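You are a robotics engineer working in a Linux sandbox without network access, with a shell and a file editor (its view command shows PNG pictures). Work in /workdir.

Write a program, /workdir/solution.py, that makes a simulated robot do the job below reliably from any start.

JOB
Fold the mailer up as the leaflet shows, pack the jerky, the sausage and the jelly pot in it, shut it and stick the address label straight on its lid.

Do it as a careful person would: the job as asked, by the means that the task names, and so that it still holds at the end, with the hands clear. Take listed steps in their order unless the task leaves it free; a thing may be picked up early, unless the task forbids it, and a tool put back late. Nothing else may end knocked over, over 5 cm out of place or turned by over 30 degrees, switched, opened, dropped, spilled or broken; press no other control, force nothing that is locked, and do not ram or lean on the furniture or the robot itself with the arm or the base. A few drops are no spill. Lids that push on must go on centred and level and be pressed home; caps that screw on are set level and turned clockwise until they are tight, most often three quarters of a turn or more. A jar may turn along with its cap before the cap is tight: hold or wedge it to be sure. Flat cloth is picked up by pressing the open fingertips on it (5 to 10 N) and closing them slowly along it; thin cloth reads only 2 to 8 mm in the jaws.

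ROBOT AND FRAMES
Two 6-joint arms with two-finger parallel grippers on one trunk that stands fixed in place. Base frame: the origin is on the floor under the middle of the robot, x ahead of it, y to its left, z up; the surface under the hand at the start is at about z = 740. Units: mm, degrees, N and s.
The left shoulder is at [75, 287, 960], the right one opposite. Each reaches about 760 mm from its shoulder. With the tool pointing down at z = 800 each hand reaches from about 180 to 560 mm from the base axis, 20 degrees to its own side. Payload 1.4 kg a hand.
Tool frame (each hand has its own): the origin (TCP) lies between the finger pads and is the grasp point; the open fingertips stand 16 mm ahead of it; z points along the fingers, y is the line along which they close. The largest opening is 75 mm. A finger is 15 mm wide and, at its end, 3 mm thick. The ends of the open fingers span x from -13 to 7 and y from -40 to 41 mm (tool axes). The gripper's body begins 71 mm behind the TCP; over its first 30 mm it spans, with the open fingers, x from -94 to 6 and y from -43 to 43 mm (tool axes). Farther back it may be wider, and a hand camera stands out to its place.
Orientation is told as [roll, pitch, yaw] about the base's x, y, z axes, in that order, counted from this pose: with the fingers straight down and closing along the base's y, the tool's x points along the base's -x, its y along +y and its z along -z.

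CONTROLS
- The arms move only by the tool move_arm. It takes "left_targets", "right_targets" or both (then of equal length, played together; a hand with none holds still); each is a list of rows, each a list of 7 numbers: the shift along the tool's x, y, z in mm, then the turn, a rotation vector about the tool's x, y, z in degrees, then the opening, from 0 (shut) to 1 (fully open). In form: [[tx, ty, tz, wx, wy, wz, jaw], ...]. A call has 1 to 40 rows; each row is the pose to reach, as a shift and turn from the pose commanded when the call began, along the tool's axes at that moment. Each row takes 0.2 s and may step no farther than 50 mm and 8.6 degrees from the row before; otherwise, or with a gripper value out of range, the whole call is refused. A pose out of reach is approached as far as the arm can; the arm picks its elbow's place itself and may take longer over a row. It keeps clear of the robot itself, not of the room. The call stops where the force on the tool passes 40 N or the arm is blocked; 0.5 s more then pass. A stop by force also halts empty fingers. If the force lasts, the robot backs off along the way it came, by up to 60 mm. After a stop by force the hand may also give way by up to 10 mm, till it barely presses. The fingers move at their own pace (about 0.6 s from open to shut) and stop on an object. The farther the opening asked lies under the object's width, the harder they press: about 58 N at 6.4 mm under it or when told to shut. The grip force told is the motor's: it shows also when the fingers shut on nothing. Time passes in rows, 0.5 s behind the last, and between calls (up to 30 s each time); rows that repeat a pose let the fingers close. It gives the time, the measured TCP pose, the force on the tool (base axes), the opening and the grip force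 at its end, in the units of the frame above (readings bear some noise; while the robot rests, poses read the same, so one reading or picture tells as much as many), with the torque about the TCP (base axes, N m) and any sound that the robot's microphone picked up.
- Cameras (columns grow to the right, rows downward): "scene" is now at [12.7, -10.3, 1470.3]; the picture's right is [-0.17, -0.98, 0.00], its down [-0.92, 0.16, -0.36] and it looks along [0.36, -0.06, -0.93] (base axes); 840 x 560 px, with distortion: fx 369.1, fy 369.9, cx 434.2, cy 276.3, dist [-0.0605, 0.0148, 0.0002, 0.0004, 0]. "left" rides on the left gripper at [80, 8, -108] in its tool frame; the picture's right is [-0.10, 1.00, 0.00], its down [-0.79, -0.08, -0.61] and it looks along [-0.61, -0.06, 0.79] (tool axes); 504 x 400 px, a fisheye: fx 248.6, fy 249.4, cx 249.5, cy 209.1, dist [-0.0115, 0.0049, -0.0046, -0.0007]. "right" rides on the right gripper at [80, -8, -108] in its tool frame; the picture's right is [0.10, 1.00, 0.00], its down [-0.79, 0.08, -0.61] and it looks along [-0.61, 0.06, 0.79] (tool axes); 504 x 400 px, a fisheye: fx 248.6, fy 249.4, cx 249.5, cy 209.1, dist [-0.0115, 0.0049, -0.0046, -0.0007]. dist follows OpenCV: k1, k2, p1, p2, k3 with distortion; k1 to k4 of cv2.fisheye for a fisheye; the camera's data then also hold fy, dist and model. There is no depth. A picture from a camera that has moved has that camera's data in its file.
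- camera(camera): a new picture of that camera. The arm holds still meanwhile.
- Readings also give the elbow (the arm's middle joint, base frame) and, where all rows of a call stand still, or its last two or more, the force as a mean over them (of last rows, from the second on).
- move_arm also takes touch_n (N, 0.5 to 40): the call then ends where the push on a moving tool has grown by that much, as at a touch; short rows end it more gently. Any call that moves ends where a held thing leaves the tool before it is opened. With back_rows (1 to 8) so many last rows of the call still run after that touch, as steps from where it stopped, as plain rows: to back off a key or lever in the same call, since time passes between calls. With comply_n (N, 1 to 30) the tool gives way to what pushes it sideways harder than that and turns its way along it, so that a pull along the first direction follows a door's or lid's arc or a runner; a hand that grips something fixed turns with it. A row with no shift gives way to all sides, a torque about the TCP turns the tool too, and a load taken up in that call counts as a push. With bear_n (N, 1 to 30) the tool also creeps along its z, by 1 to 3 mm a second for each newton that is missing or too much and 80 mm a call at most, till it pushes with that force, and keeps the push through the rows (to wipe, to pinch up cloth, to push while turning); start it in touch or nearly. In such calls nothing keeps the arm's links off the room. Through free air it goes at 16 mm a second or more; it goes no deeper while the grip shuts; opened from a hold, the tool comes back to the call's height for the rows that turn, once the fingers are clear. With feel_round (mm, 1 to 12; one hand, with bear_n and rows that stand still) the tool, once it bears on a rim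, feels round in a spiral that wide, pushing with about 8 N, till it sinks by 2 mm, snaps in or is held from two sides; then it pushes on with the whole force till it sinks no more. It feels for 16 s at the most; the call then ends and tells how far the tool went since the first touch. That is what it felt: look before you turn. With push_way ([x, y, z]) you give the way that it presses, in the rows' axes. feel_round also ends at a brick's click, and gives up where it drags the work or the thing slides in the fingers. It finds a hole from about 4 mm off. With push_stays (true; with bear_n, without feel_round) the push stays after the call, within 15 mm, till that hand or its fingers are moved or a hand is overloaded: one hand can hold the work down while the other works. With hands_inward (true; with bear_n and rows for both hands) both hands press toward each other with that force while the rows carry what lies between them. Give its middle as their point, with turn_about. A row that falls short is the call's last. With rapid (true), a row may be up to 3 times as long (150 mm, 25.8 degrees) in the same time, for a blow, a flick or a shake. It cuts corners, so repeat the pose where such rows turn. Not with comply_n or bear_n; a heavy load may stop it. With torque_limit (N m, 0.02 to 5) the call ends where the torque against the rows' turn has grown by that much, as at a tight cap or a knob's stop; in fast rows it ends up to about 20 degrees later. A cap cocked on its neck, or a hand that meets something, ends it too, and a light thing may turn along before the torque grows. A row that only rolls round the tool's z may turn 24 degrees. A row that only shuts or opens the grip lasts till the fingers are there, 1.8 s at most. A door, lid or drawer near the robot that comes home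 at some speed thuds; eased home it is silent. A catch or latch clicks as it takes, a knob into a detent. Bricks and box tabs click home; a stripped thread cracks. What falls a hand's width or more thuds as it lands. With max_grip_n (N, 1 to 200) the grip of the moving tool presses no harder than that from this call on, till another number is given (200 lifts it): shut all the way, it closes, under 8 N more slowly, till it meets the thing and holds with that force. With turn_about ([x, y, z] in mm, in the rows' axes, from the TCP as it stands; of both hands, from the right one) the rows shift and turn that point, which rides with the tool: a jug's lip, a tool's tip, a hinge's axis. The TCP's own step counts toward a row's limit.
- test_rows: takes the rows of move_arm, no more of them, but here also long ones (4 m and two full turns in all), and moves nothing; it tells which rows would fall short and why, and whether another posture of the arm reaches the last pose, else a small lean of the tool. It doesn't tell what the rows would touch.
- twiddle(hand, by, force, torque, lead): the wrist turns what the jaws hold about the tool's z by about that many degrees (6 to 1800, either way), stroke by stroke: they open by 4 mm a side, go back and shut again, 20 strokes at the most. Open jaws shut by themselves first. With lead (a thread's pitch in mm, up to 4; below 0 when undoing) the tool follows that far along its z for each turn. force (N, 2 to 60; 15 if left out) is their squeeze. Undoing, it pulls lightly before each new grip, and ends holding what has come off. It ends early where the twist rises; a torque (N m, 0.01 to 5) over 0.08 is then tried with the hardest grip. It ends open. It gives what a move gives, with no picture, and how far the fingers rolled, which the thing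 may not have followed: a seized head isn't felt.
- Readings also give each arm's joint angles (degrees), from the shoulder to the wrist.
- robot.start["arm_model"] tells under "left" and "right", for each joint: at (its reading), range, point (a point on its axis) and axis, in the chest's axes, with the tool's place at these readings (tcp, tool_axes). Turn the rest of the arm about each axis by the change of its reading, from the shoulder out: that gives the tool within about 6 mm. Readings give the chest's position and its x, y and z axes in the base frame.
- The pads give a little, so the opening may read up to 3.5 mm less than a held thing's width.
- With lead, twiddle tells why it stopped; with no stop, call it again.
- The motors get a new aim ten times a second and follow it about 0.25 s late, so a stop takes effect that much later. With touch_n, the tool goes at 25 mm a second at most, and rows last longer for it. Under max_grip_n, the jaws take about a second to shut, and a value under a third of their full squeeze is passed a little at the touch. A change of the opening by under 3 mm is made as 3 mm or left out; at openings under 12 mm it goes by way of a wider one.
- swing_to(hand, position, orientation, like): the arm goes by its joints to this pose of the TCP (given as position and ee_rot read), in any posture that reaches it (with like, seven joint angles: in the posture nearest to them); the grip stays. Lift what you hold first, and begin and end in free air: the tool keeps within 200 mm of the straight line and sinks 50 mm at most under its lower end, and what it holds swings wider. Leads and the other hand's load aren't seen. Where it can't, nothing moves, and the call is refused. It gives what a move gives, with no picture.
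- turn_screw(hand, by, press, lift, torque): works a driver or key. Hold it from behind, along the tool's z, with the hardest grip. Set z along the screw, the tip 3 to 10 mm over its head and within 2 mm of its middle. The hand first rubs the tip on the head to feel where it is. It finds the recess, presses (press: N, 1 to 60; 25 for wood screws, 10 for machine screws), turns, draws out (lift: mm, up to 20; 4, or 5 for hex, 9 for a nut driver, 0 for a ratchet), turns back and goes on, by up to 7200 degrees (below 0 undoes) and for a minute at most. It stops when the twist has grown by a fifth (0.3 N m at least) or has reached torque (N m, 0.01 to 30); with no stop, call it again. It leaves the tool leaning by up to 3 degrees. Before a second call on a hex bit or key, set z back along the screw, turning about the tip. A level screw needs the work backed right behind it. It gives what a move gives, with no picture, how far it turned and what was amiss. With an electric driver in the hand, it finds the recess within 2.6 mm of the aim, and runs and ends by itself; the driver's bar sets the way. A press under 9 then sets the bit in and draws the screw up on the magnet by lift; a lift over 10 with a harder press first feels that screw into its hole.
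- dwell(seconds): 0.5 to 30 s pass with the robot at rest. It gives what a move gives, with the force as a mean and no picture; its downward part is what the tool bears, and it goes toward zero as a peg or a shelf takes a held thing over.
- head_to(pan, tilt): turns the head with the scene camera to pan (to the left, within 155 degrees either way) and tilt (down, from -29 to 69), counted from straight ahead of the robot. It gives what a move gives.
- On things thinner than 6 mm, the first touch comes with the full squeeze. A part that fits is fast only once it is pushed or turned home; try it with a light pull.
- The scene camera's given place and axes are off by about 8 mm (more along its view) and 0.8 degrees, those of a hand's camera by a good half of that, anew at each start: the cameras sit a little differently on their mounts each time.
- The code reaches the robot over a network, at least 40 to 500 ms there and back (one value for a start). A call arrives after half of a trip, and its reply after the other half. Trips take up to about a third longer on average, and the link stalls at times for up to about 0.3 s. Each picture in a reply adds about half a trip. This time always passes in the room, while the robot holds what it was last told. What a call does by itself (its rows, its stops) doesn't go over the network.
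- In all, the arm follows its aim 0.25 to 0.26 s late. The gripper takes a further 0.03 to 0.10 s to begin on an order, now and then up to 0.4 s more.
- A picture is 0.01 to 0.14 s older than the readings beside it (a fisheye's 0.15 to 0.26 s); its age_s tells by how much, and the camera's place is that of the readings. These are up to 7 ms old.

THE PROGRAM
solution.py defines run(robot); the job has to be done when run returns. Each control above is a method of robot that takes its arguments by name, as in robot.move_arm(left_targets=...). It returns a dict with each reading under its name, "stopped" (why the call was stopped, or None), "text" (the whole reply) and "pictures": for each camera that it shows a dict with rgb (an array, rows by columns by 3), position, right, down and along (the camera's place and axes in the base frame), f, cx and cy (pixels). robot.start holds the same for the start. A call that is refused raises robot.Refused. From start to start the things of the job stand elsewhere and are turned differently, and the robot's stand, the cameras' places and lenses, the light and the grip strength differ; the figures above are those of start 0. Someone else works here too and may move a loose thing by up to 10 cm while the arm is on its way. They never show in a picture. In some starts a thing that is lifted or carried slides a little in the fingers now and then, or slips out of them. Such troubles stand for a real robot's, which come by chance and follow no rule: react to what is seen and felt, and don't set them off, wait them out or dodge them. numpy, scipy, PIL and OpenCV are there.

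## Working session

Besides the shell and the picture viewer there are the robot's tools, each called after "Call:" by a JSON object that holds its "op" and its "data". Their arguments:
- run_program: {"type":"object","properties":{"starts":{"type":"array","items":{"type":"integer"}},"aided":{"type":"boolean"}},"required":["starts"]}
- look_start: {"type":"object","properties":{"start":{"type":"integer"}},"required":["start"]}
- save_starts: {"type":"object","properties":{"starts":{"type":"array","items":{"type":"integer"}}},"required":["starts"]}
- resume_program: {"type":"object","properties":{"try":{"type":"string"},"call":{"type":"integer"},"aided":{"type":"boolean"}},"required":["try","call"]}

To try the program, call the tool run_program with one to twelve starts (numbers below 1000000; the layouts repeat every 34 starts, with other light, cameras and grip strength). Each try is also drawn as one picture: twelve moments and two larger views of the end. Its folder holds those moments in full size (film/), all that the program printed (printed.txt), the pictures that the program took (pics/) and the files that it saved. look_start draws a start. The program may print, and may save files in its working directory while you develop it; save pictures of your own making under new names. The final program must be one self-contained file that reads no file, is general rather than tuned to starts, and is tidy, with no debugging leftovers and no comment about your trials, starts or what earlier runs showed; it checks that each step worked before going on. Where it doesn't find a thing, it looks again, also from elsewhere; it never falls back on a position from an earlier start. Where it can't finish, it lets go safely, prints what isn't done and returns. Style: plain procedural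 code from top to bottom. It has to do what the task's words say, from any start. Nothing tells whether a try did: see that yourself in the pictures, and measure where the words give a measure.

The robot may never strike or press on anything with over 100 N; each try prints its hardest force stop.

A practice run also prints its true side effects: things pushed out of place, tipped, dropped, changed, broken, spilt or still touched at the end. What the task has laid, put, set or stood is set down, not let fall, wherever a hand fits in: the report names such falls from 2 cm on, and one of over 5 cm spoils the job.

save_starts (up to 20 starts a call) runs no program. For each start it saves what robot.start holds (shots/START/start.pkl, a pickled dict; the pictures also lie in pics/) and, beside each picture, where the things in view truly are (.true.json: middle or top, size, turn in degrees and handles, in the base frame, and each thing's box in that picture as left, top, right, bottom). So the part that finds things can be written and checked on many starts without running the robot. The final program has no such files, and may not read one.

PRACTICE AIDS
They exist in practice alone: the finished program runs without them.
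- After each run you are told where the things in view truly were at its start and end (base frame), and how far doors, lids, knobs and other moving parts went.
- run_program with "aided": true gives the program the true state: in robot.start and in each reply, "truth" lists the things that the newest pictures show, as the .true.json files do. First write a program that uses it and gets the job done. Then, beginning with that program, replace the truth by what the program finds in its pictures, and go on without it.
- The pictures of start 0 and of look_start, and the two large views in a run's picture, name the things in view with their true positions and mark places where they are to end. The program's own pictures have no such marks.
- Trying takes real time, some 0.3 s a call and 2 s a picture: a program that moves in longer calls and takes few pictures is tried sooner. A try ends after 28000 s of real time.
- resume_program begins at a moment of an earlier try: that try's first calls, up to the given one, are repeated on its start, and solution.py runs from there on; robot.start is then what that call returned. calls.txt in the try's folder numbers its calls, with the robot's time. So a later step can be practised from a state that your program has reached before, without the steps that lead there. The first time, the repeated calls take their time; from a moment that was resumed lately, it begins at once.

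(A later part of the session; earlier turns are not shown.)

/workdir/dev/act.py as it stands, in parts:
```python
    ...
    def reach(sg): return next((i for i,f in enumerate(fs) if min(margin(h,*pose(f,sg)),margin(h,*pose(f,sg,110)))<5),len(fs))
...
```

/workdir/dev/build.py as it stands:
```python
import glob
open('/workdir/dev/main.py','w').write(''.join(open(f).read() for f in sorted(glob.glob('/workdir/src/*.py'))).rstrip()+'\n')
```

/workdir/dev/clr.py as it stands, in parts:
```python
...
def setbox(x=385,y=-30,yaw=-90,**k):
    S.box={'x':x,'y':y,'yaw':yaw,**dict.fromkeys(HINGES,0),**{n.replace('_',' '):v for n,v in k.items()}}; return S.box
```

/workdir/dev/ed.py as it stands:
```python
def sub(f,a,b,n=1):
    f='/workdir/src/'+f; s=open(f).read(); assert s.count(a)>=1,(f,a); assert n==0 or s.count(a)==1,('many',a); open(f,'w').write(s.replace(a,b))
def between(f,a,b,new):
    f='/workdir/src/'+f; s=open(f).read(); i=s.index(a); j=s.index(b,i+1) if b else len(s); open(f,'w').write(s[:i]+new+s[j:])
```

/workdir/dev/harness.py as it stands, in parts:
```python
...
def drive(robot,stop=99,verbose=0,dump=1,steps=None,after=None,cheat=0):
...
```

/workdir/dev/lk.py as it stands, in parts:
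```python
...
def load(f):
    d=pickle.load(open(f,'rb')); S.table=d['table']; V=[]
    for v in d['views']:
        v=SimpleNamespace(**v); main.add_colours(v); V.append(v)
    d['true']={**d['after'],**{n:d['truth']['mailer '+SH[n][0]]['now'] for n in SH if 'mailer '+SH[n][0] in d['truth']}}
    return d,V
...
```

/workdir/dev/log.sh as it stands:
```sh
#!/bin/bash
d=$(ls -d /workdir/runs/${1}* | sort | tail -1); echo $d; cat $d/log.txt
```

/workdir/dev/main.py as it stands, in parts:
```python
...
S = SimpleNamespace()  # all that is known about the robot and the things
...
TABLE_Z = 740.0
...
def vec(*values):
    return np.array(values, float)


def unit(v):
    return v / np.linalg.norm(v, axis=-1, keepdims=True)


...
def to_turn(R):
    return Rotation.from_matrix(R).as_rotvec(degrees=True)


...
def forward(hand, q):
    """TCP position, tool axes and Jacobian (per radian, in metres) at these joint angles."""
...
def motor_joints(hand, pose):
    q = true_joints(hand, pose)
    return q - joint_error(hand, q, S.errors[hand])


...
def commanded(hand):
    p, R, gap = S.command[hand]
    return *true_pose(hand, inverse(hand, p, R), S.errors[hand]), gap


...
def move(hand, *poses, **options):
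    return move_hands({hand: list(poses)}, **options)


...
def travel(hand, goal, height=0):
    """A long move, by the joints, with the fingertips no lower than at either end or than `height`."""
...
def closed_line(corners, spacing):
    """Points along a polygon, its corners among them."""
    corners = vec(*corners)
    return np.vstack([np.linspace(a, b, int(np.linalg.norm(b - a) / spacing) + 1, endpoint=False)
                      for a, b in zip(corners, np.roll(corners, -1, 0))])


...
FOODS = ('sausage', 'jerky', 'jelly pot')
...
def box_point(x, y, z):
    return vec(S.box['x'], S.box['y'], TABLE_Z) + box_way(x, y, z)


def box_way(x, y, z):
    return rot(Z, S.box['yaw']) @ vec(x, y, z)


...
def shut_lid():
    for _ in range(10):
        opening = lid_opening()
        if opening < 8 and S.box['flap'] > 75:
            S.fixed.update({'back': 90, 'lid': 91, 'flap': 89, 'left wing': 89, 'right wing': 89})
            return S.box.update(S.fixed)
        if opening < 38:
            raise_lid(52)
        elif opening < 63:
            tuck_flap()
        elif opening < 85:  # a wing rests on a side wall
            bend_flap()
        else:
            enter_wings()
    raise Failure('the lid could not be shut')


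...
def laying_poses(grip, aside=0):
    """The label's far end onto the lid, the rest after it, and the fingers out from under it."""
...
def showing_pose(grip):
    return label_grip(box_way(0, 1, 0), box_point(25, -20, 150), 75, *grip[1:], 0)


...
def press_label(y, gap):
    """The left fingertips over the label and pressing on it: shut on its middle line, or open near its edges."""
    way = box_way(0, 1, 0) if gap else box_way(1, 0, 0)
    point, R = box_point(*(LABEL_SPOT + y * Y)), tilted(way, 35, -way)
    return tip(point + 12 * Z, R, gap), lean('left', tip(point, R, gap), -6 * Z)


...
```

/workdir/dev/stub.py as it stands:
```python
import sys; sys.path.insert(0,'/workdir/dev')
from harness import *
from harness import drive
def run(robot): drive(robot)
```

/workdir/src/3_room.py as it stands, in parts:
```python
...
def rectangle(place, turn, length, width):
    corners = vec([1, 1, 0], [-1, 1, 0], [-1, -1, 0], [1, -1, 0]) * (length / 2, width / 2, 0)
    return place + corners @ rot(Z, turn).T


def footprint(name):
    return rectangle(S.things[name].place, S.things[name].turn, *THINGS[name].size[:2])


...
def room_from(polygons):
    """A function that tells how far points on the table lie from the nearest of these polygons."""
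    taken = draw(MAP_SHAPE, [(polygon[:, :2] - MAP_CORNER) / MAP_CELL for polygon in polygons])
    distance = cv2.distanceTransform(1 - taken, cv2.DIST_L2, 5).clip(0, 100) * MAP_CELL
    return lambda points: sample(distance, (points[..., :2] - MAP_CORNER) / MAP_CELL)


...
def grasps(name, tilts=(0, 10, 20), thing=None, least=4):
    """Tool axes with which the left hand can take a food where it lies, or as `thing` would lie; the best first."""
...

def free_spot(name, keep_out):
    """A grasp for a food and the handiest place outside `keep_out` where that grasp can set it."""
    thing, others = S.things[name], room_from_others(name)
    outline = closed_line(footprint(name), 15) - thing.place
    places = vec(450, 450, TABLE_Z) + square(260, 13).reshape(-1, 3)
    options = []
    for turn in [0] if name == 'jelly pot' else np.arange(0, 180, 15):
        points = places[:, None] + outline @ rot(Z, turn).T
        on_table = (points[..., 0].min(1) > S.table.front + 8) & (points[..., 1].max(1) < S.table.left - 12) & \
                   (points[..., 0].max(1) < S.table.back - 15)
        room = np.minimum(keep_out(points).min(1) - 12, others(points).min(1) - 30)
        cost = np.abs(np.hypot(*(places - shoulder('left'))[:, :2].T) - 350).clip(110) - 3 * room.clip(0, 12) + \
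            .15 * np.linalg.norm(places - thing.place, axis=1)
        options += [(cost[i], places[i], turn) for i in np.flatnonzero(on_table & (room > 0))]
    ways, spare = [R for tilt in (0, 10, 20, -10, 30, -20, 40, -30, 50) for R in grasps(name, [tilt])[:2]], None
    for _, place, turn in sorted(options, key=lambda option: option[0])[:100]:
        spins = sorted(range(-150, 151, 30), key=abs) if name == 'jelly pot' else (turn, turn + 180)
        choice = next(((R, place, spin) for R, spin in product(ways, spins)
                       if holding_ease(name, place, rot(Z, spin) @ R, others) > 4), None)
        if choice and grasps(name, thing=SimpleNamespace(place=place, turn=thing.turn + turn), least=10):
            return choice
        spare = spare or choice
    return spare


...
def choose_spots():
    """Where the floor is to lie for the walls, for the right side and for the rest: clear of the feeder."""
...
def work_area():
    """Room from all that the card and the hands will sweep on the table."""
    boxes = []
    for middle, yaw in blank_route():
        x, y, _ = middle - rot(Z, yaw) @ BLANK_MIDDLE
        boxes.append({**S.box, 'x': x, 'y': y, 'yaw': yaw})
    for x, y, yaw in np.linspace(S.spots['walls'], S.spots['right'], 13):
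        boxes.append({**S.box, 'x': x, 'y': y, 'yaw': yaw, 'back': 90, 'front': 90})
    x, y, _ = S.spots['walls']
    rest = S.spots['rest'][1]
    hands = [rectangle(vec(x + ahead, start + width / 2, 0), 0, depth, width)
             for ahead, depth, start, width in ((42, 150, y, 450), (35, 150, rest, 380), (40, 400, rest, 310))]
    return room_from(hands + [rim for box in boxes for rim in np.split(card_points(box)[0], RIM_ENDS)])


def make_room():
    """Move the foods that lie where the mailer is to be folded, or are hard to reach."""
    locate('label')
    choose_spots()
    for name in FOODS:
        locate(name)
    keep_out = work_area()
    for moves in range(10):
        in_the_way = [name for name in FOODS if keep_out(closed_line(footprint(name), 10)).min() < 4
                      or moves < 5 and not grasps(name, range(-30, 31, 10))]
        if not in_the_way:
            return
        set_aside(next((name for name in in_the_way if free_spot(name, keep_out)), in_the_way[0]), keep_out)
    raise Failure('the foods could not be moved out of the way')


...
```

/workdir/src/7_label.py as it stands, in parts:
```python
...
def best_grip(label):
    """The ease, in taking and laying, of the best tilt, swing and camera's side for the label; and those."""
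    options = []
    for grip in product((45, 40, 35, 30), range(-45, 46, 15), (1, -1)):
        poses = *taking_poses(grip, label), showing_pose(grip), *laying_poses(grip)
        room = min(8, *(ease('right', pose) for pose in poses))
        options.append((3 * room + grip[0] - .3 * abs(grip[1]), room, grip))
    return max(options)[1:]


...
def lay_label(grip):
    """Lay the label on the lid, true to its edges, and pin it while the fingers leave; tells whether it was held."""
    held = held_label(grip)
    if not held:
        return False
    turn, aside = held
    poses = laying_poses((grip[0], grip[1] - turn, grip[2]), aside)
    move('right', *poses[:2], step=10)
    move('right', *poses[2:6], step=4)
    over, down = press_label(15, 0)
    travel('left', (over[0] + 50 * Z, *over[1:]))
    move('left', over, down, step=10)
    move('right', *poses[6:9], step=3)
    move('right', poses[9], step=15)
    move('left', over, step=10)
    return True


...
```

```bash
cd /workdir/dev; cat t40.py; timeout 500 python t40.py | cut -c1-200
```

```text
from clr import *
import pickle
L=pickle.load(open('layouts.pkl','rb'))
for s in range(34):
    d=L[s]
    vars(S).update(d); choose_spots(); x,y,_=S.spots['rest']; setbox(460,y)
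    lab=S.things['label']; right=np.cross(label_way(lab),Z)
    e,g=best_grip(lab)
    print(s,lab.place[:2],lab.turn,round(e),g,'' if e>=7 else [(dist,round(e),g) for dist in (40,80,120,140,160) for e,g in [best_grip(shifted(lab,dist*right))]], S.table.right)
0 [ 210. -449.] 17.0 4 (45, 15, 1) [(40, 4, (45, 15, 1)), (80, 4, (45, 15, 1)), (120, 4, (45, 15, 1)), (140, 4, (45, 15, 1)), (160, 2, (40, 15, 1))] -720.0
1 [ 477. -474.] 7.0 8 (45, -15, -1)  -480.0
2 [ 388. -403.] -15.0 7 (45, 0, -1) [(40, 8, (45, 15, -1)), (80, 8, (45, 0, -1)), (120, 8, (45, 0, -1)), (140, 8, (45, -15, -1)), (160, 8, (45, -15, -1))] -605.0
3 [ 361. -466.] -31.0 8 (45, 0, -1)  -765.0
4 [ 386. -324.] -19.0 8 (45, 0, -1)  -640.0
5 [ 381. -388.] -29.0 8 (45, 0, -1)  -620.0
6 [ 522. -374.] -30.0 8 (45, 0, -1)  -600.0
7 [ 339. -471.] 12.0 8 (45, 30, 1)  -630.0
8 [ 395. -451.] 29.0 4 (45, 15, 1) [(40, 4, (45, 15, 1)), (80, 4, (45, 15, 1)), (120, -5, (45, 0, 1)), (140, -5, (45, 0, 1)), (160, -5, (45, 0, 1))] -620.0
9 [ 492. -268.] -21.0 8 (45, 0, -1)  -615.0
10 [ 252. -314.] 36.0 6 (45, 45, 1) [(40, 3, (45, 30, 1)), (80, 3, (45, 30, 1)), (120, 3, (45, 30, 1)), (140, -1, (45, 30, 1)), (160, -3, (45, 15, 1))] -685.0
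11 [ 455. -350.] -22.0 8 (45, 0, -1)  -630.0
12 [ 561. -358.] -38.0 8 (45, 0, -1)  -590.0
13 [ 296. -365.] -12.0 7 (45, -30, -1)  -775.0
14 [ 358. -357.] 2.0 8 (45, 30, 1)  -495.0
15 [ 428. -378.] -24.0 8 (45, 0, -1)  -795.0
16 [ 551. -471.] 10.0 8 (45, -15, -1)  -615.0
17 [ 595. -261.] -36.0 8 (45, 0, -1)  -635.0
18 [ 381. -471.] -37.0 8 (45, 0, -1)  -704.415
19 [ 449. -499.] 24.0 4 (45, 15, 1) [(40, 4, (45, 15, 1)), (80, -5, (45, 0, 1)), (120, -5, (45, 0, 1)), (140, -17, (45, -30, -1)), (160, -19, (45, -15, 1))] -690.0
20 [ 520. -409.] 5.0 8 (45, 0, -1)  -620.0
21 [ 449. -419.] 1.0 8 (45, 0, -1)  -710.0
22 [ 440. -423.] -2.0 8 (45, 0, -1)  -600.0
23 [ 511. -356.] -15.0 8 (45, 0, -1)  -645.0
24 [ 319. -485.] 4.0 8 (45, 30, 1)  -700.0
25 [ 381. -550.] 29.0 1 (45, 15, 1) [(40, -5, (45, 0, 1)), (80, -5, (45, 0, 1)), (120, -19, (45, -15, 1)), (140, -19, (45, -15, 1)), (160, -19, (45, -15, 1))] -545.0
26 [ 509. -354.] -2.0 8 (45, 0, -1)  -575.0
27 [ 505. -354.] -10.0 8 (45, 0, -1)  -615.0
28 [ 485. -461.] 14.0 8 (45, 30, 1)  -551.53
29 [ 557. -286.] 16.0 8 (45, 0, -1)  -480.0
30 [ 241. -356.] -12.0 -29 (45, 0, 1) [(40, -29, (45, 0, 1)), (80, -14, (45, 45, 1)), (120, 8, (45, 30, 1)), (140, 8, (45, 30, 1)), (160, 8, (45, 30, 1))] -625.0
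31 [ 421. -286.] -27.0 8 (45, 0, -1)  -570.0
32 [ 535. -410.] 10.0 8 (45, 0, -1)  -705.0
33 [ 433. -346.] -27.0 8 (45, 0, -1)  -575.0
```

```bash
cd /workdir; cat > solution.py <<'E'
import sys; sys.path.insert(0,'/workdir/dev')
from harness import *
from harness import drive
def test():
    S.box.update(x=478,y=-27,yaw=-88)
    def row(hand,pose):
        p,R=forward(hand,motor_joints(hand,pose))[:2]; p0,R0,_=S.command[hand]
        return [*(R0.T@(p-p0)).tolist(),*to_turn(R0.T@R).tolist(),0.]
    for grip in ((45,0,-1),(45,15,-1),(45,-15,-1),(45,-30,-1),(45,15,1),(45,30,1),(45,45,1),(45,0,1)):
        poses=laying_poses(grip)
        over,down=press_label(15,0)
        L=[commanded('left')]*2+[(over[0]+50*Z,over[1]),down,down]+[(down[0]+box_way(0,-d,0),down[1]) for d in range(10,81,10)]
        R=[showing_pose(grip),poses[5],poses[5],poses[5],poses[8]]+[poses[5]]*8
        r=S.robot.r.test_rows(left_targets=[row('left',p) for p in L],right_targets=[row('right',p) for p in R])
        print(grip,r['text'][:700])
def run(robot): drive(robot,stop=15,after=test)
E
```

```text
(no output)
```

Call:
{"op": "resume_program", "data": {"try": "099_start1", "call": 711, "aided": true}}

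```text
start 1: the program ran to its end; ended at 1215 s after 8 calls; force stops 0; side effects: none; picture: runs/105_start1/film.png
truly, at the start (base frame, mm): mailer middle [407.0, -67.0, 741.0], turned -122.0 degrees; jerky middle [589.0, 204.0, 750.0], turned -125.0 degrees; mailer inside top [410.0, -69.0, 743.0], turned -122.0 degrees; sausage middle [308.0, 225.0, 758.0], turned 81.0 degrees; jelly pot middle [452.0, 274.0, 759.0], turned -110.0 degrees; address label middle [477.0, -474.0, 815.0], turned -83.0 degrees; mailer right front ear middle [260.0, -122.0, 741.0], turned to -0.0 degrees (shut 90.0, open 0.0); mailer right outer wall middle [335.0, -181.0, 741.0], turned to 0.0 degrees (shut 90.0, open 0.0); mailer front wall middle [326.0, -16.0, 741.0], turned to 0.0 degrees (shut 90.0, open 0.0); mailer right wall top middle [315.0, -213.0, 741.0], turned to 0.0 degrees (shut 90.0, open 0.0); mailer right inner wall middle [295.0, -245.0, 741.0], turned to 0.0 degrees (shut 90.0, open 0.0); mailer right back ear middle [421.0, -223.0, 741.0], turned to 0.0 degrees (shut 90.0, open 0.0); mailer back wall middle [488.0, -118.0, 741.0], turned to -0.0 degrees (shut 90.0, open 0.0); mailer left front ear middle [394.0, 90.0, 741.0], turned to -0.0 degrees (shut 90.0, open 0.0); mailer left outer wall middle [479.0, 48.0, 741.0], turned to 0.0 degrees (shut 90.0, open 0.0); mailer right lid wing middle [507.0, -266.0, 741.0], turned to 0.0 degrees (shut 90.0, open 0.0)
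truly, at the end (base frame, mm): mailer middle [439.0, -32.0, 741.0], turned -93.0 degrees; jerky middle [425.0, -34.0, 753.0], turned 87.0 degrees; sausage middle [480.0, -30.0, 761.0], turned -93.0 degrees; jelly pot middle [426.0, -36.0, 782.0], turned -103.0 degrees; address label middle [477.0, -474.0, 815.0], turned -83.0 degrees; mailer right lid wing middle [485.0, -135.0, 874.0], turned to 64.5 degrees (shut 90.0, open 0.0); label feeder middle [517.0, -470.0, 777.0], turned -83.0 degrees; mailer right wall top middle [434.0, -129.0, 810.0], turned to 90.6 degrees (shut 90.0, open 0.0); mailer right outer wall middle [433.0, -133.0, 776.0], turned to 89.6 degrees (shut 90.0, open 0.0); mailer right inner wall middle [434.0, -125.0, 776.0], turned to 88.8 degrees (shut 90.0, open 0.0); mailer left lid wing middle [496.0, 66.0, 874.0], turned to 64.4 degrees (shut 90.0, open 0.0); mailer left wall top middle [444.0, 66.0, 810.0], turned to 91.0 degrees (shut 90.0, open 0.0); mailer tuck flap middle [503.0, -35.0, 950.0], turned to 56.9 degrees (shut 90.0, open 0.0); mailer left outer wall middle [445.0, 69.0, 776.0], turned to 89.6 degrees (shut 90.0, open 0.0); mailer left inner wall middle [444.0, 62.0, 776.0], turned to 88.4 degrees (shut 90.0, open 0.0); mailer lid middle [514.0, -36.0, 869.0], turned to -10.2 degrees (shut 90.0, open 0.0)
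truly, parts that move: mailer right front ear turns from 90 (shut) to 0 (open) degrees: -0 at the start, -0 to -0 on the way, -0 at the end; mailer right outer wall turns from 90 (shut) to 0 (open) degrees: 0 at the start, 0 to 89.6 on the way, 89.6 at the end; mailer front wall turns from 90 (shut) to 0 (open) degrees: 0 at the start, 0 to 0 on the way, 0 at the end; mailer right wall top turns from 90 (shut) to 0 (open) degrees: 0 at the start, 0 to 90.6 on the way, 90.6 at the end; mailer right inner wall turns from 90 (shut) to 0 (open) degrees: 0 at the start, 0 to 88.8 on the way, 88.8 at the end; mailer right back ear turns from 90 (shut) to 0 (open) degrees: 0 at the start, 0 to 0 on the way, 0 at the end; mailer back wall turns from 90 (shut) to 0 (open) degrees: -0 at the start, -0 to -0 on the way, -0 at the end; mailer left front ear turns from 90 (shut) to 0 (open) degrees: -0 at the start, -0 to -0 on the way, -0 at the end
checkpoint 0.0 15 711
15@711 real 2s
```

```bash
cd /workdir; dev/log.sh 105 | cut -c1-700
```

```text
/workdir/runs/105_start1
(45, 0, -1) left hand would fall short: row 12, 13 (row 12: the arm would meet the other arm; short by 13.0 mm and 0.0 degrees; another posture of the arm reaches the last pose)
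(45, 15, -1) left hand would fall short: row 11, 12, 13 (row 11: the arm would meet the other arm; short by 5.0 mm and 0.0 degrees; another posture of the arm reaches the last pose)
(45, -15, -1) every row is in reach
(45, -30, -1) left hand would fall short: row 3, 4, 5, 12, 13 (row 3: the arm would meet the other arm; short by 238.0 mm and 6.0 degrees; another posture of the arm reaches the last pose)
right hand would fall short: row 6 (row 6: the arm would meet the other arm; short by 19.0 mm and 0.0 degrees; another posture of the arm reaches the last pose)
(45, 15, 1) every row is in reach
(45, 30, 1) every row is in reach
(45, 45, 1) every row is in reach
(45, 0, 1) every row is in reach
```

```bash
cd /workdir/dev; python - <<'E'
from ed import *
f='../src/7_label.py'
sub(f,"product((45, 40, 35, 30), range(-45, 46, 15), (1, -1))","product((45, 40, 35, 30), range(-15, 46, 15), (1, -1))")
sub(f,"""    travel('left', (over[0] + 50 * Z, *over[1:]))
    move('left', over, down, step=10)
    move('right', *poses[6:9], step=3)
    move('right', poses[9], step=15)
    move('left', over, step=10)
""","""    beside = (over[0] + box_way(-130, 15, 25), *over[1:])
    travel('left', beside)
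    move('left', over, step=20)
    move('left', down, step=10)
    move('right', *poses[6:9], step=3)
    move('left', over, beside, step=15)
    move('right', poses[9], step=15)
""")
E
python build.py; sed -i 's/for s in range(34)/for s in (13,1,16)/' t40.py; python t40.py; cat ed.py
```

```text
13 [ 296. -365.] -12.0 8 (30, -15, -1)  -775.0
1 [ 477. -474.] 7.0 8 (45, -15, -1)  -480.0
16 [ 551. -471.] 10.0 8 (45, -15, -1)  -615.0
def sub(f,a,b,n=1):
    f='/workdir/src/'+f; s=open(f).read(); assert s.count(a)>=1,(f,a); assert n==0 or s.count(a)==1,('many',a); open(f,'w').write(s.replace(a,b))
def between(f,a,b,new):
    f='/workdir/src/'+f; s=open(f).read(); i=s.index(a); j=s.index(b,i+1) if b else len(s); open(f,'w').write(s[:i]+new+s[j:])
```

```bash
cd /workdir/dev; cat t39.py; cat clr.py | head -40
```

```text
from clr import *
import pickle,time
L=pickle.load(open('layouts.pkl','rb'))
S.packed=[]
rng=np.random.default_rng(int(sys.argv[1]) if len(sys.argv)>1 else 0)
for s,d in L.items():
    if len(sys.argv)>1 and str(s) not in sys.argv[1:]: continue
    vars(S).update(pickle.loads(pickle.dumps(d))); choose_spots(); o=[]; t0=time.time()
    for moves in range(10):
        keep_out = work_area()
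        in_the_way = [name for name in FOODS if keep_out(closed_line(footprint(name), 10)).min() < 4 or moves < 5 and not grasps(name, range(-30, 31, 10))]
        if not in_the_way: break
        name=next((name for name in in_the_way if free_spot(name, keep_out)), in_the_way[0])
        c=free_spot(name,keep_out); t=S.things[name]
        if c:
            R,place,spin=c; o.append(f"{name[:5]} {t.place[:2].round()}->{place[:2].round()} s{spin} t{np.degrees(np.arccos(-R[2,2])):.0f}"); t.place=place; t.turn+=spin
        else:
            o.append(f'DRAG {name[:5]} {t.place[:2].round()}'); t.place=t.place+80*unit(vec(430,340,TABLE_Z)-t.place)
    else: o.append('FAIL')
    print(s,f'{time.time()-t0:.0f}s',*o,sep=' | ')
import sys; sys.path.insert(0,'/workdir/dev')
from main import *
import main
from scipy.spatial import cKDTree
np.set_printoptions(precision=1,suppress=True,linewidth=200)
S.errors={'scene':np.zeros(6),'left':np.zeros(15),'right':np.zeros(15)}
def fill(outline,c=3):
    o=np.array(outline,np.float32); g=np.mgrid[o[:,0].min():o[:,0].max()+.1:c,o[:,1].min():o[:,1].max()+.1:c].reshape(2,-1).T
    g=g[[cv2.pointPolygonTest(o,tuple(map(float,p)),False)>=0 for p in g]]
    return np.vstack([np.c_[g,np.full(len(g),1.5)],closed_line([(x,y,1.5) for x,y in outline],c)])
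FACE={n:fill(p[3]) for n,p in PANELS.items()}
def frames(box):
    F={'floor':(rot(Z,box['yaw']),vec(box['x'],box['y'],TABLE_Z))}
    for name in HINGES:
        parent,hinge,(dx,dy),_=PANELS[name]; (R,p),fold,hinge=F[parent],rot((dy,-dx,0),box[name]),vec(*hinge,1.5)
        F[name]=R@fold,p+R@(hinge-fold@hinge)
    return F
class Card:
    def __init__(s,box,skip=()):
        F=frames(box); N=[n for n in F if n not in skip]; s.P=np.vstack([FACE[n]@F[n][0].T+F[n][1] for n in N]); s.n=np.concatenate([[n]*len(FACE[n]) for n in N]); s.t=cKDTree(s.P)
    def clear(s,pose,dmin=14):
        H=hand_points(pose[2] or 0); H=H[16-H[:,2]>=dmin]; W=pose[0]+H@pose[1].T; d,i=s.t.query(W,distance_upper_bound=40); d=np.minimum(d-1.5,38); dt=W[:,2]-TABLE_Z
        k=np.argmin(np.minimum(d,dt)); return min(d[k],dt[k]),('table' if dt[k]<d[k] else s.n[min(i[k],len(s.n)-1)]),H[k].round()
_c={}
def hand_points(gap):
    gap=round(gap/4)*4
    if gap in _c: return _c[gap]
    P=[]
    for d in np.r_[0:40:4,40:88:6]:
        x0=np.interp(d,[0,20,40,60,76,87],[-6,-21,-38,-55,-94,-94]); x1=7+3*min(d/60,1); t=np.interp(d,[0,30,87],[3,8,30])
        for s in(1,-1):
            for x in np.linspace(x0,x1,int((x1-x0)/5)+2): P.append((x,s*(gap/2+t*np.interp(x,[x0,x0*.5,7],[.6,1,1])),16-d)); P.append((x,s*gap/2,16-d))
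    for z in(-71,-85,-101):
        for x in np.arange(-94,7,10):
            for y in np.arange(-60,61,10):
                if z==-71 or abs(y)==60 or x in(-94,6): P.append((x,y,z))
    for z in range(-105,-230,-12):
        for a in range(0,360,24): P.append((-44+33*cos_sin(a)[0],33*cos_sin(a)[1],z))
    for x in range(10,75,8): P.append((x,0,-105))
    for a in(-1,0,1):
```

```bash
cd /workdir/dev; python - <<'E'
from ed import *
f='3_room.py'
sub(f,"""        spare = spare or choice
    return spare
""","""        spare = spare or choice
    return spare if lies_in(name, keep_out) else None
""")
sub(f,'''def free_spot(name, keep_out):
    """A grasp for a food and the handiest place outside `keep_out` where that grasp can set it."""''','''def lies_in(name, keep_out):
    return keep_out(closed_line(footprint(name), 10)).min() < 4


def free_spot(name, keep_out):
    """A grasp for a food and the handiest place outside `keep_out` where that grasp can set it."""''')
sub(f,"(40, 400, rest, 310))]","(170, 660, rest, 310))]")
between(f,"    for moves in range(10):\n        in_the_way","        if not in_the_way","""    for _ in range(10):
        in_the_way = [name for name in FOODS if lies_in(name, keep_out)]
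""")
sub(f,'"""Move the foods that lie where the mailer is to be folded, or are hard to reach."""','"""Move the foods that lie where the mailer is to be folded."""')
E
python build.py; cat > t39.py <<'E'
from clr import *
import pickle,time
L=pickle.load(open('layouts.pkl','rb'))
def aside(name,keep_out,o):
    c=free_spot(name,keep_out); t=S.things[name]
    if c:
        R,place,spin=c; o.append(f"{name[:5]} {t.place[:2].round()}->{place[:2].round()} t{np.degrees(np.arccos(-R[2,2])):.0f}"); t.place=place; t.turn+=spin
    else:
        o.append(f'DRAG {name[:5]} {t.place[:2].round()}'); t.place=t.place+80*unit(vec(430,340,TABLE_Z)-t.place)
for s,d in L.items():
    if len(sys.argv)>1 and str(s) not in sys.argv[1:]: continue
    vars(S).update(pickle.loads(pickle.dumps(d))); choose_spots(); o=[]; t0=time.time(); S.packed=[]
    keep_out = work_area()
    for moves in range(10):
        in_the_way = [name for name in FOODS if lies_in(name,keep_out)]
        if not in_the_way: break
        aside(next((name for name in in_the_way if free_spot(name, keep_out)), in_the_way[0]),keep_out,o)
    else: o.append('FAIL')
    n=len(o); o.append('PACK'); x,y,_=S.spots['rest']; setbox(x,y)
    for name in FOODS:
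        for _ in range(6):
            if grasps(name): break
            aside(name,room_from([rectangle(box_point(0, 0, 0), S.box['yaw'], 440, 500)]),o)
        else: o.append('FAIL')
        S.packed.append(name)
    if len(o)>4 or n+1<len(o) or time.time()-t0>4: print(s,f'{time.time()-t0:.0f}s',*o,sep=' | ')
E
python t39.py
```

```text
2 | 1s | sausa [290. 355.]->[294. 385.] t0 | jelly [540. 296.]->[476. 476.] t0 | DRAG jerky [579.  72.] | jerky [540. 142.]->[359. 515.] t20 | PACK
16 | 1s | sausa [378. 249.]->[411. 476.] t0 | jelly [588. 184.]->[567. 424.] t20 | PACK | jerky [623. 322.]->[515. 320.] t30
18 | 21s | sausa [359. 225.]->[294. 385.] t0 | jerky [521. 199.]->[554. 359.] t10 | jelly [469.  82.]->[658. 346.] t40 | PACK | jelly [658. 346.]->[515. 346.] t40
22 | 2s | sausa [394. 423.]->[398. 476.] t0 | jelly [535. 221.]->[567. 346.] t20 | DRAG jerky [688. 123.] | DRAG jerky [627. 174.] | jerky [566. 226.]->[554. 476.] t20 | PACK
23 | 0s | sausa [413. 354.]->[333. 502.] t0 | PACK | jerky [650. 417.]->[515. 372.] t40
25 | 3s | sausa [317. 194.]->[294. 385.] t0 | jerky [567. 161.]->[632. 398.] t50 | PACK | jerky [632. 398.]->[450. 398.] t50
33 | 0s | jerky [435. 460.]->[437. 489.] t0 | PACK | sausa [249. 366.]->[294. 372.] t20
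```

```bash
cd /workdir; cp dev/stub.py solution.py
```

```text
(no output)
```

Call:
{"op": "resume_program", "data": {"try": "099_start1", "call": 711, "aided": true}}

```text
start 1: the program ran to its end; ended at 1458 s after 104 calls; force stops 0; side effects: none; picture: runs/106_start1/film.png
truly, at the start (base frame, mm): mailer middle [407.0, -67.0, 741.0], turned -122.0 degrees; jerky middle [589.0, 204.0, 750.0], turned -125.0 degrees; mailer inside top [410.0, -69.0, 743.0], turned -122.0 degrees; sausage middle [308.0, 225.0, 758.0], turned 81.0 degrees; jelly pot middle [452.0, 274.0, 759.0], turned -110.0 degrees; address label middle [477.0, -474.0, 815.0], turned -83.0 degrees; mailer right front ear middle [260.0, -122.0, 741.0], turned to -0.0 degrees (shut 90.0, open 0.0); mailer right outer wall middle [335.0, -181.0, 741.0], turned to 0.0 degrees (shut 90.0, open 0.0); mailer front wall middle [326.0, -16.0, 741.0], turned to 0.0 degrees (shut 90.0, open 0.0); mailer right wall top middle [315.0, -213.0, 741.0], turned to 0.0 degrees (shut 90.0, open 0.0); mailer right inner wall middle [295.0, -245.0, 741.0], turned to 0.0 degrees (shut 90.0, open 0.0); mailer right back ear middle [421.0, -223.0, 741.0], turned to 0.0 degrees (shut 90.0, open 0.0); mailer back wall middle [488.0, -118.0, 741.0], turned to -0.0 degrees (shut 90.0, open 0.0); mailer left front ear middle [394.0, 90.0, 741.0], turned to -0.0 degrees (shut 90.0, open 0.0); mailer left outer wall middle [479.0, 48.0, 741.0], turned to 0.0 degrees (shut 90.0, open 0.0); mailer right lid wing middle [507.0, -266.0, 741.0], turned to 0.0 degrees (shut 90.0, open 0.0)
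truly, at the end (base frame, mm): address label middle [487.0, -52.0, 810.0], turned -87.0 degrees; label feeder middle [517.0, -470.0, 777.0], turned -83.0 degrees; mailer right wall top middle [482.0, -125.0, 810.0], turned to 90.5 degrees (shut 90.0, open 0.0); mailer right outer wall middle [482.0, -129.0, 776.0], turned to 89.6 degrees (shut 90.0, open 0.0); mailer right inner wall middle [481.0, -122.0, 776.0], turned to 88.9 degrees (shut 90.0, open 0.0); mailer left wall top middle [473.0, 70.0, 810.0], turned to 91.0 degrees (shut 90.0, open 0.0); mailer left outer wall middle [473.0, 73.0, 776.0], turned to 89.6 degrees (shut 90.0, open 0.0); mailer left inner wall middle [473.0, 66.0, 776.0], turned to 88.4 degrees (shut 90.0, open 0.0); mailer front wall middle [416.0, -30.0, 776.0], turned to 89.5 degrees (shut 90.0, open 0.0); mailer lid middle [478.0, -28.0, 808.0], turned to 91.5 degrees (shut 90.0, open 0.0); mailer back wall middle [538.0, -25.0, 776.0], turned to 90.7 degrees (shut 90.0, open 0.0)
truly, parts that move: mailer right front ear turns from 90 (shut) to 0 (open) degrees: -0 at the start, -0 to -0 on the way, -0 at the end; mailer right outer wall turns from 90 (shut) to 0 (open) degrees: 0 at the start, 0 to 89.6 on the way, 89.6 at the end; mailer front wall turns from 90 (shut) to 0 (open) degrees: 0 at the start, 0 to 89.7 on the way, 89.5 at the end; mailer right wall top turns from 90 (shut) to 0 (open) degrees: 0 at the start, 0 to 90.6 on the way, 90.5 at the end; mailer right inner wall turns from 90 (shut) to 0 (open) degrees: 0 at the start, 0 to 88.9 on the way, 88.9 at the end; mailer right back ear turns from 90 (shut) to 0 (open) degrees: 0 at the start, 0 to 0 on the way, 0 at the end; mailer back wall turns from 90 (shut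) to 0 (open) degrees: -0 at the start, -0 to 91.1 on the way, 90.7 at the end; mailer left front ear turns from 90 (shut) to 0 (open) degrees: -0 at the start, -0 to -0 on the way, -0 at the end
checkpoint 0.0 15 711
15@711 16@759 17@815 real 327s
```

```bash
cd /workdir; dev/log.sh 106 | grep -v tuck_flap | cut -c1-200
```

```text
/workdir/runs/106_start1
== 15 shutting the lid call 711 t1214 real 0
  714 enter_wings:1747 lid=-6 lw=104 rw=104 l[-77 55 142]g50 r[ 77 55 142]g50
  715 enter_wings:1749 lid=44 l[-80  1 104]g42 r[ 81  0 104]g41
  716 enter_wings:1752 M436,-32,0 y-93 t0 lid=56 lw=105 rw=109 l[-86 -5 96]g28 r[86 -4 96]g26
  717 enter_wings:1753 lw=103 rw=102 
  718 enter_wings:1754 B=91 lid=40 lw=88 rw=88 l[-159  11 142]g60 r[159 11 143]g60
  725 LOOK look_at_lid:1656 d0.000 2.3s err -8.2,-2.2,0.6 B=88/91 lid=44/40 lw=77/88
  759 LOOK look_at_lid:1656 d0.000 2.5s err -8.0,-2.7,0.9 lid=101/91 tf=99/88 lw=66/89
== 16 sticking the label on call 759 t1326 real 154
  766 LOOK push_mailer_:1856 d0.000 0.2s err 34.9,3.2,7.2 
  767 find label scene None
  769 find label right None
  772 find label right 0.86 err [-6. -2.] 0
  773 find label scene 0.69 err [-7. -4.] -2
  777 find label right 0.78 err [-8. -4.] -0
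  779 take_label:1943 addre481,-474,128 y-83 t49 r[449 -38 149]g0
  780 held_label:1949 addre484,-48,135 y-87 t22 r[ 25 -22 148]g0
  held (45, -15, -1) (np.float64(0.0), np.float64(2.9999999999999973))
  782 lay_label:1975 addre488,-50,106 y-87 t45 r[ 27 -10 129]g0
  783 lay_label:1976 addre488,-52,77 y-87 t2 r[ 26 -22 80]g0
  787 lay_label:1982 addre486,-52,70 y-87 t2 r[ 28 -44 82]g16
  815 LOOK stick_label:2011 d0.000 0.2s err 35.2,1.4,7.0 
  815 find label scene 0.86 err [-7.5 -1.5] 0
```

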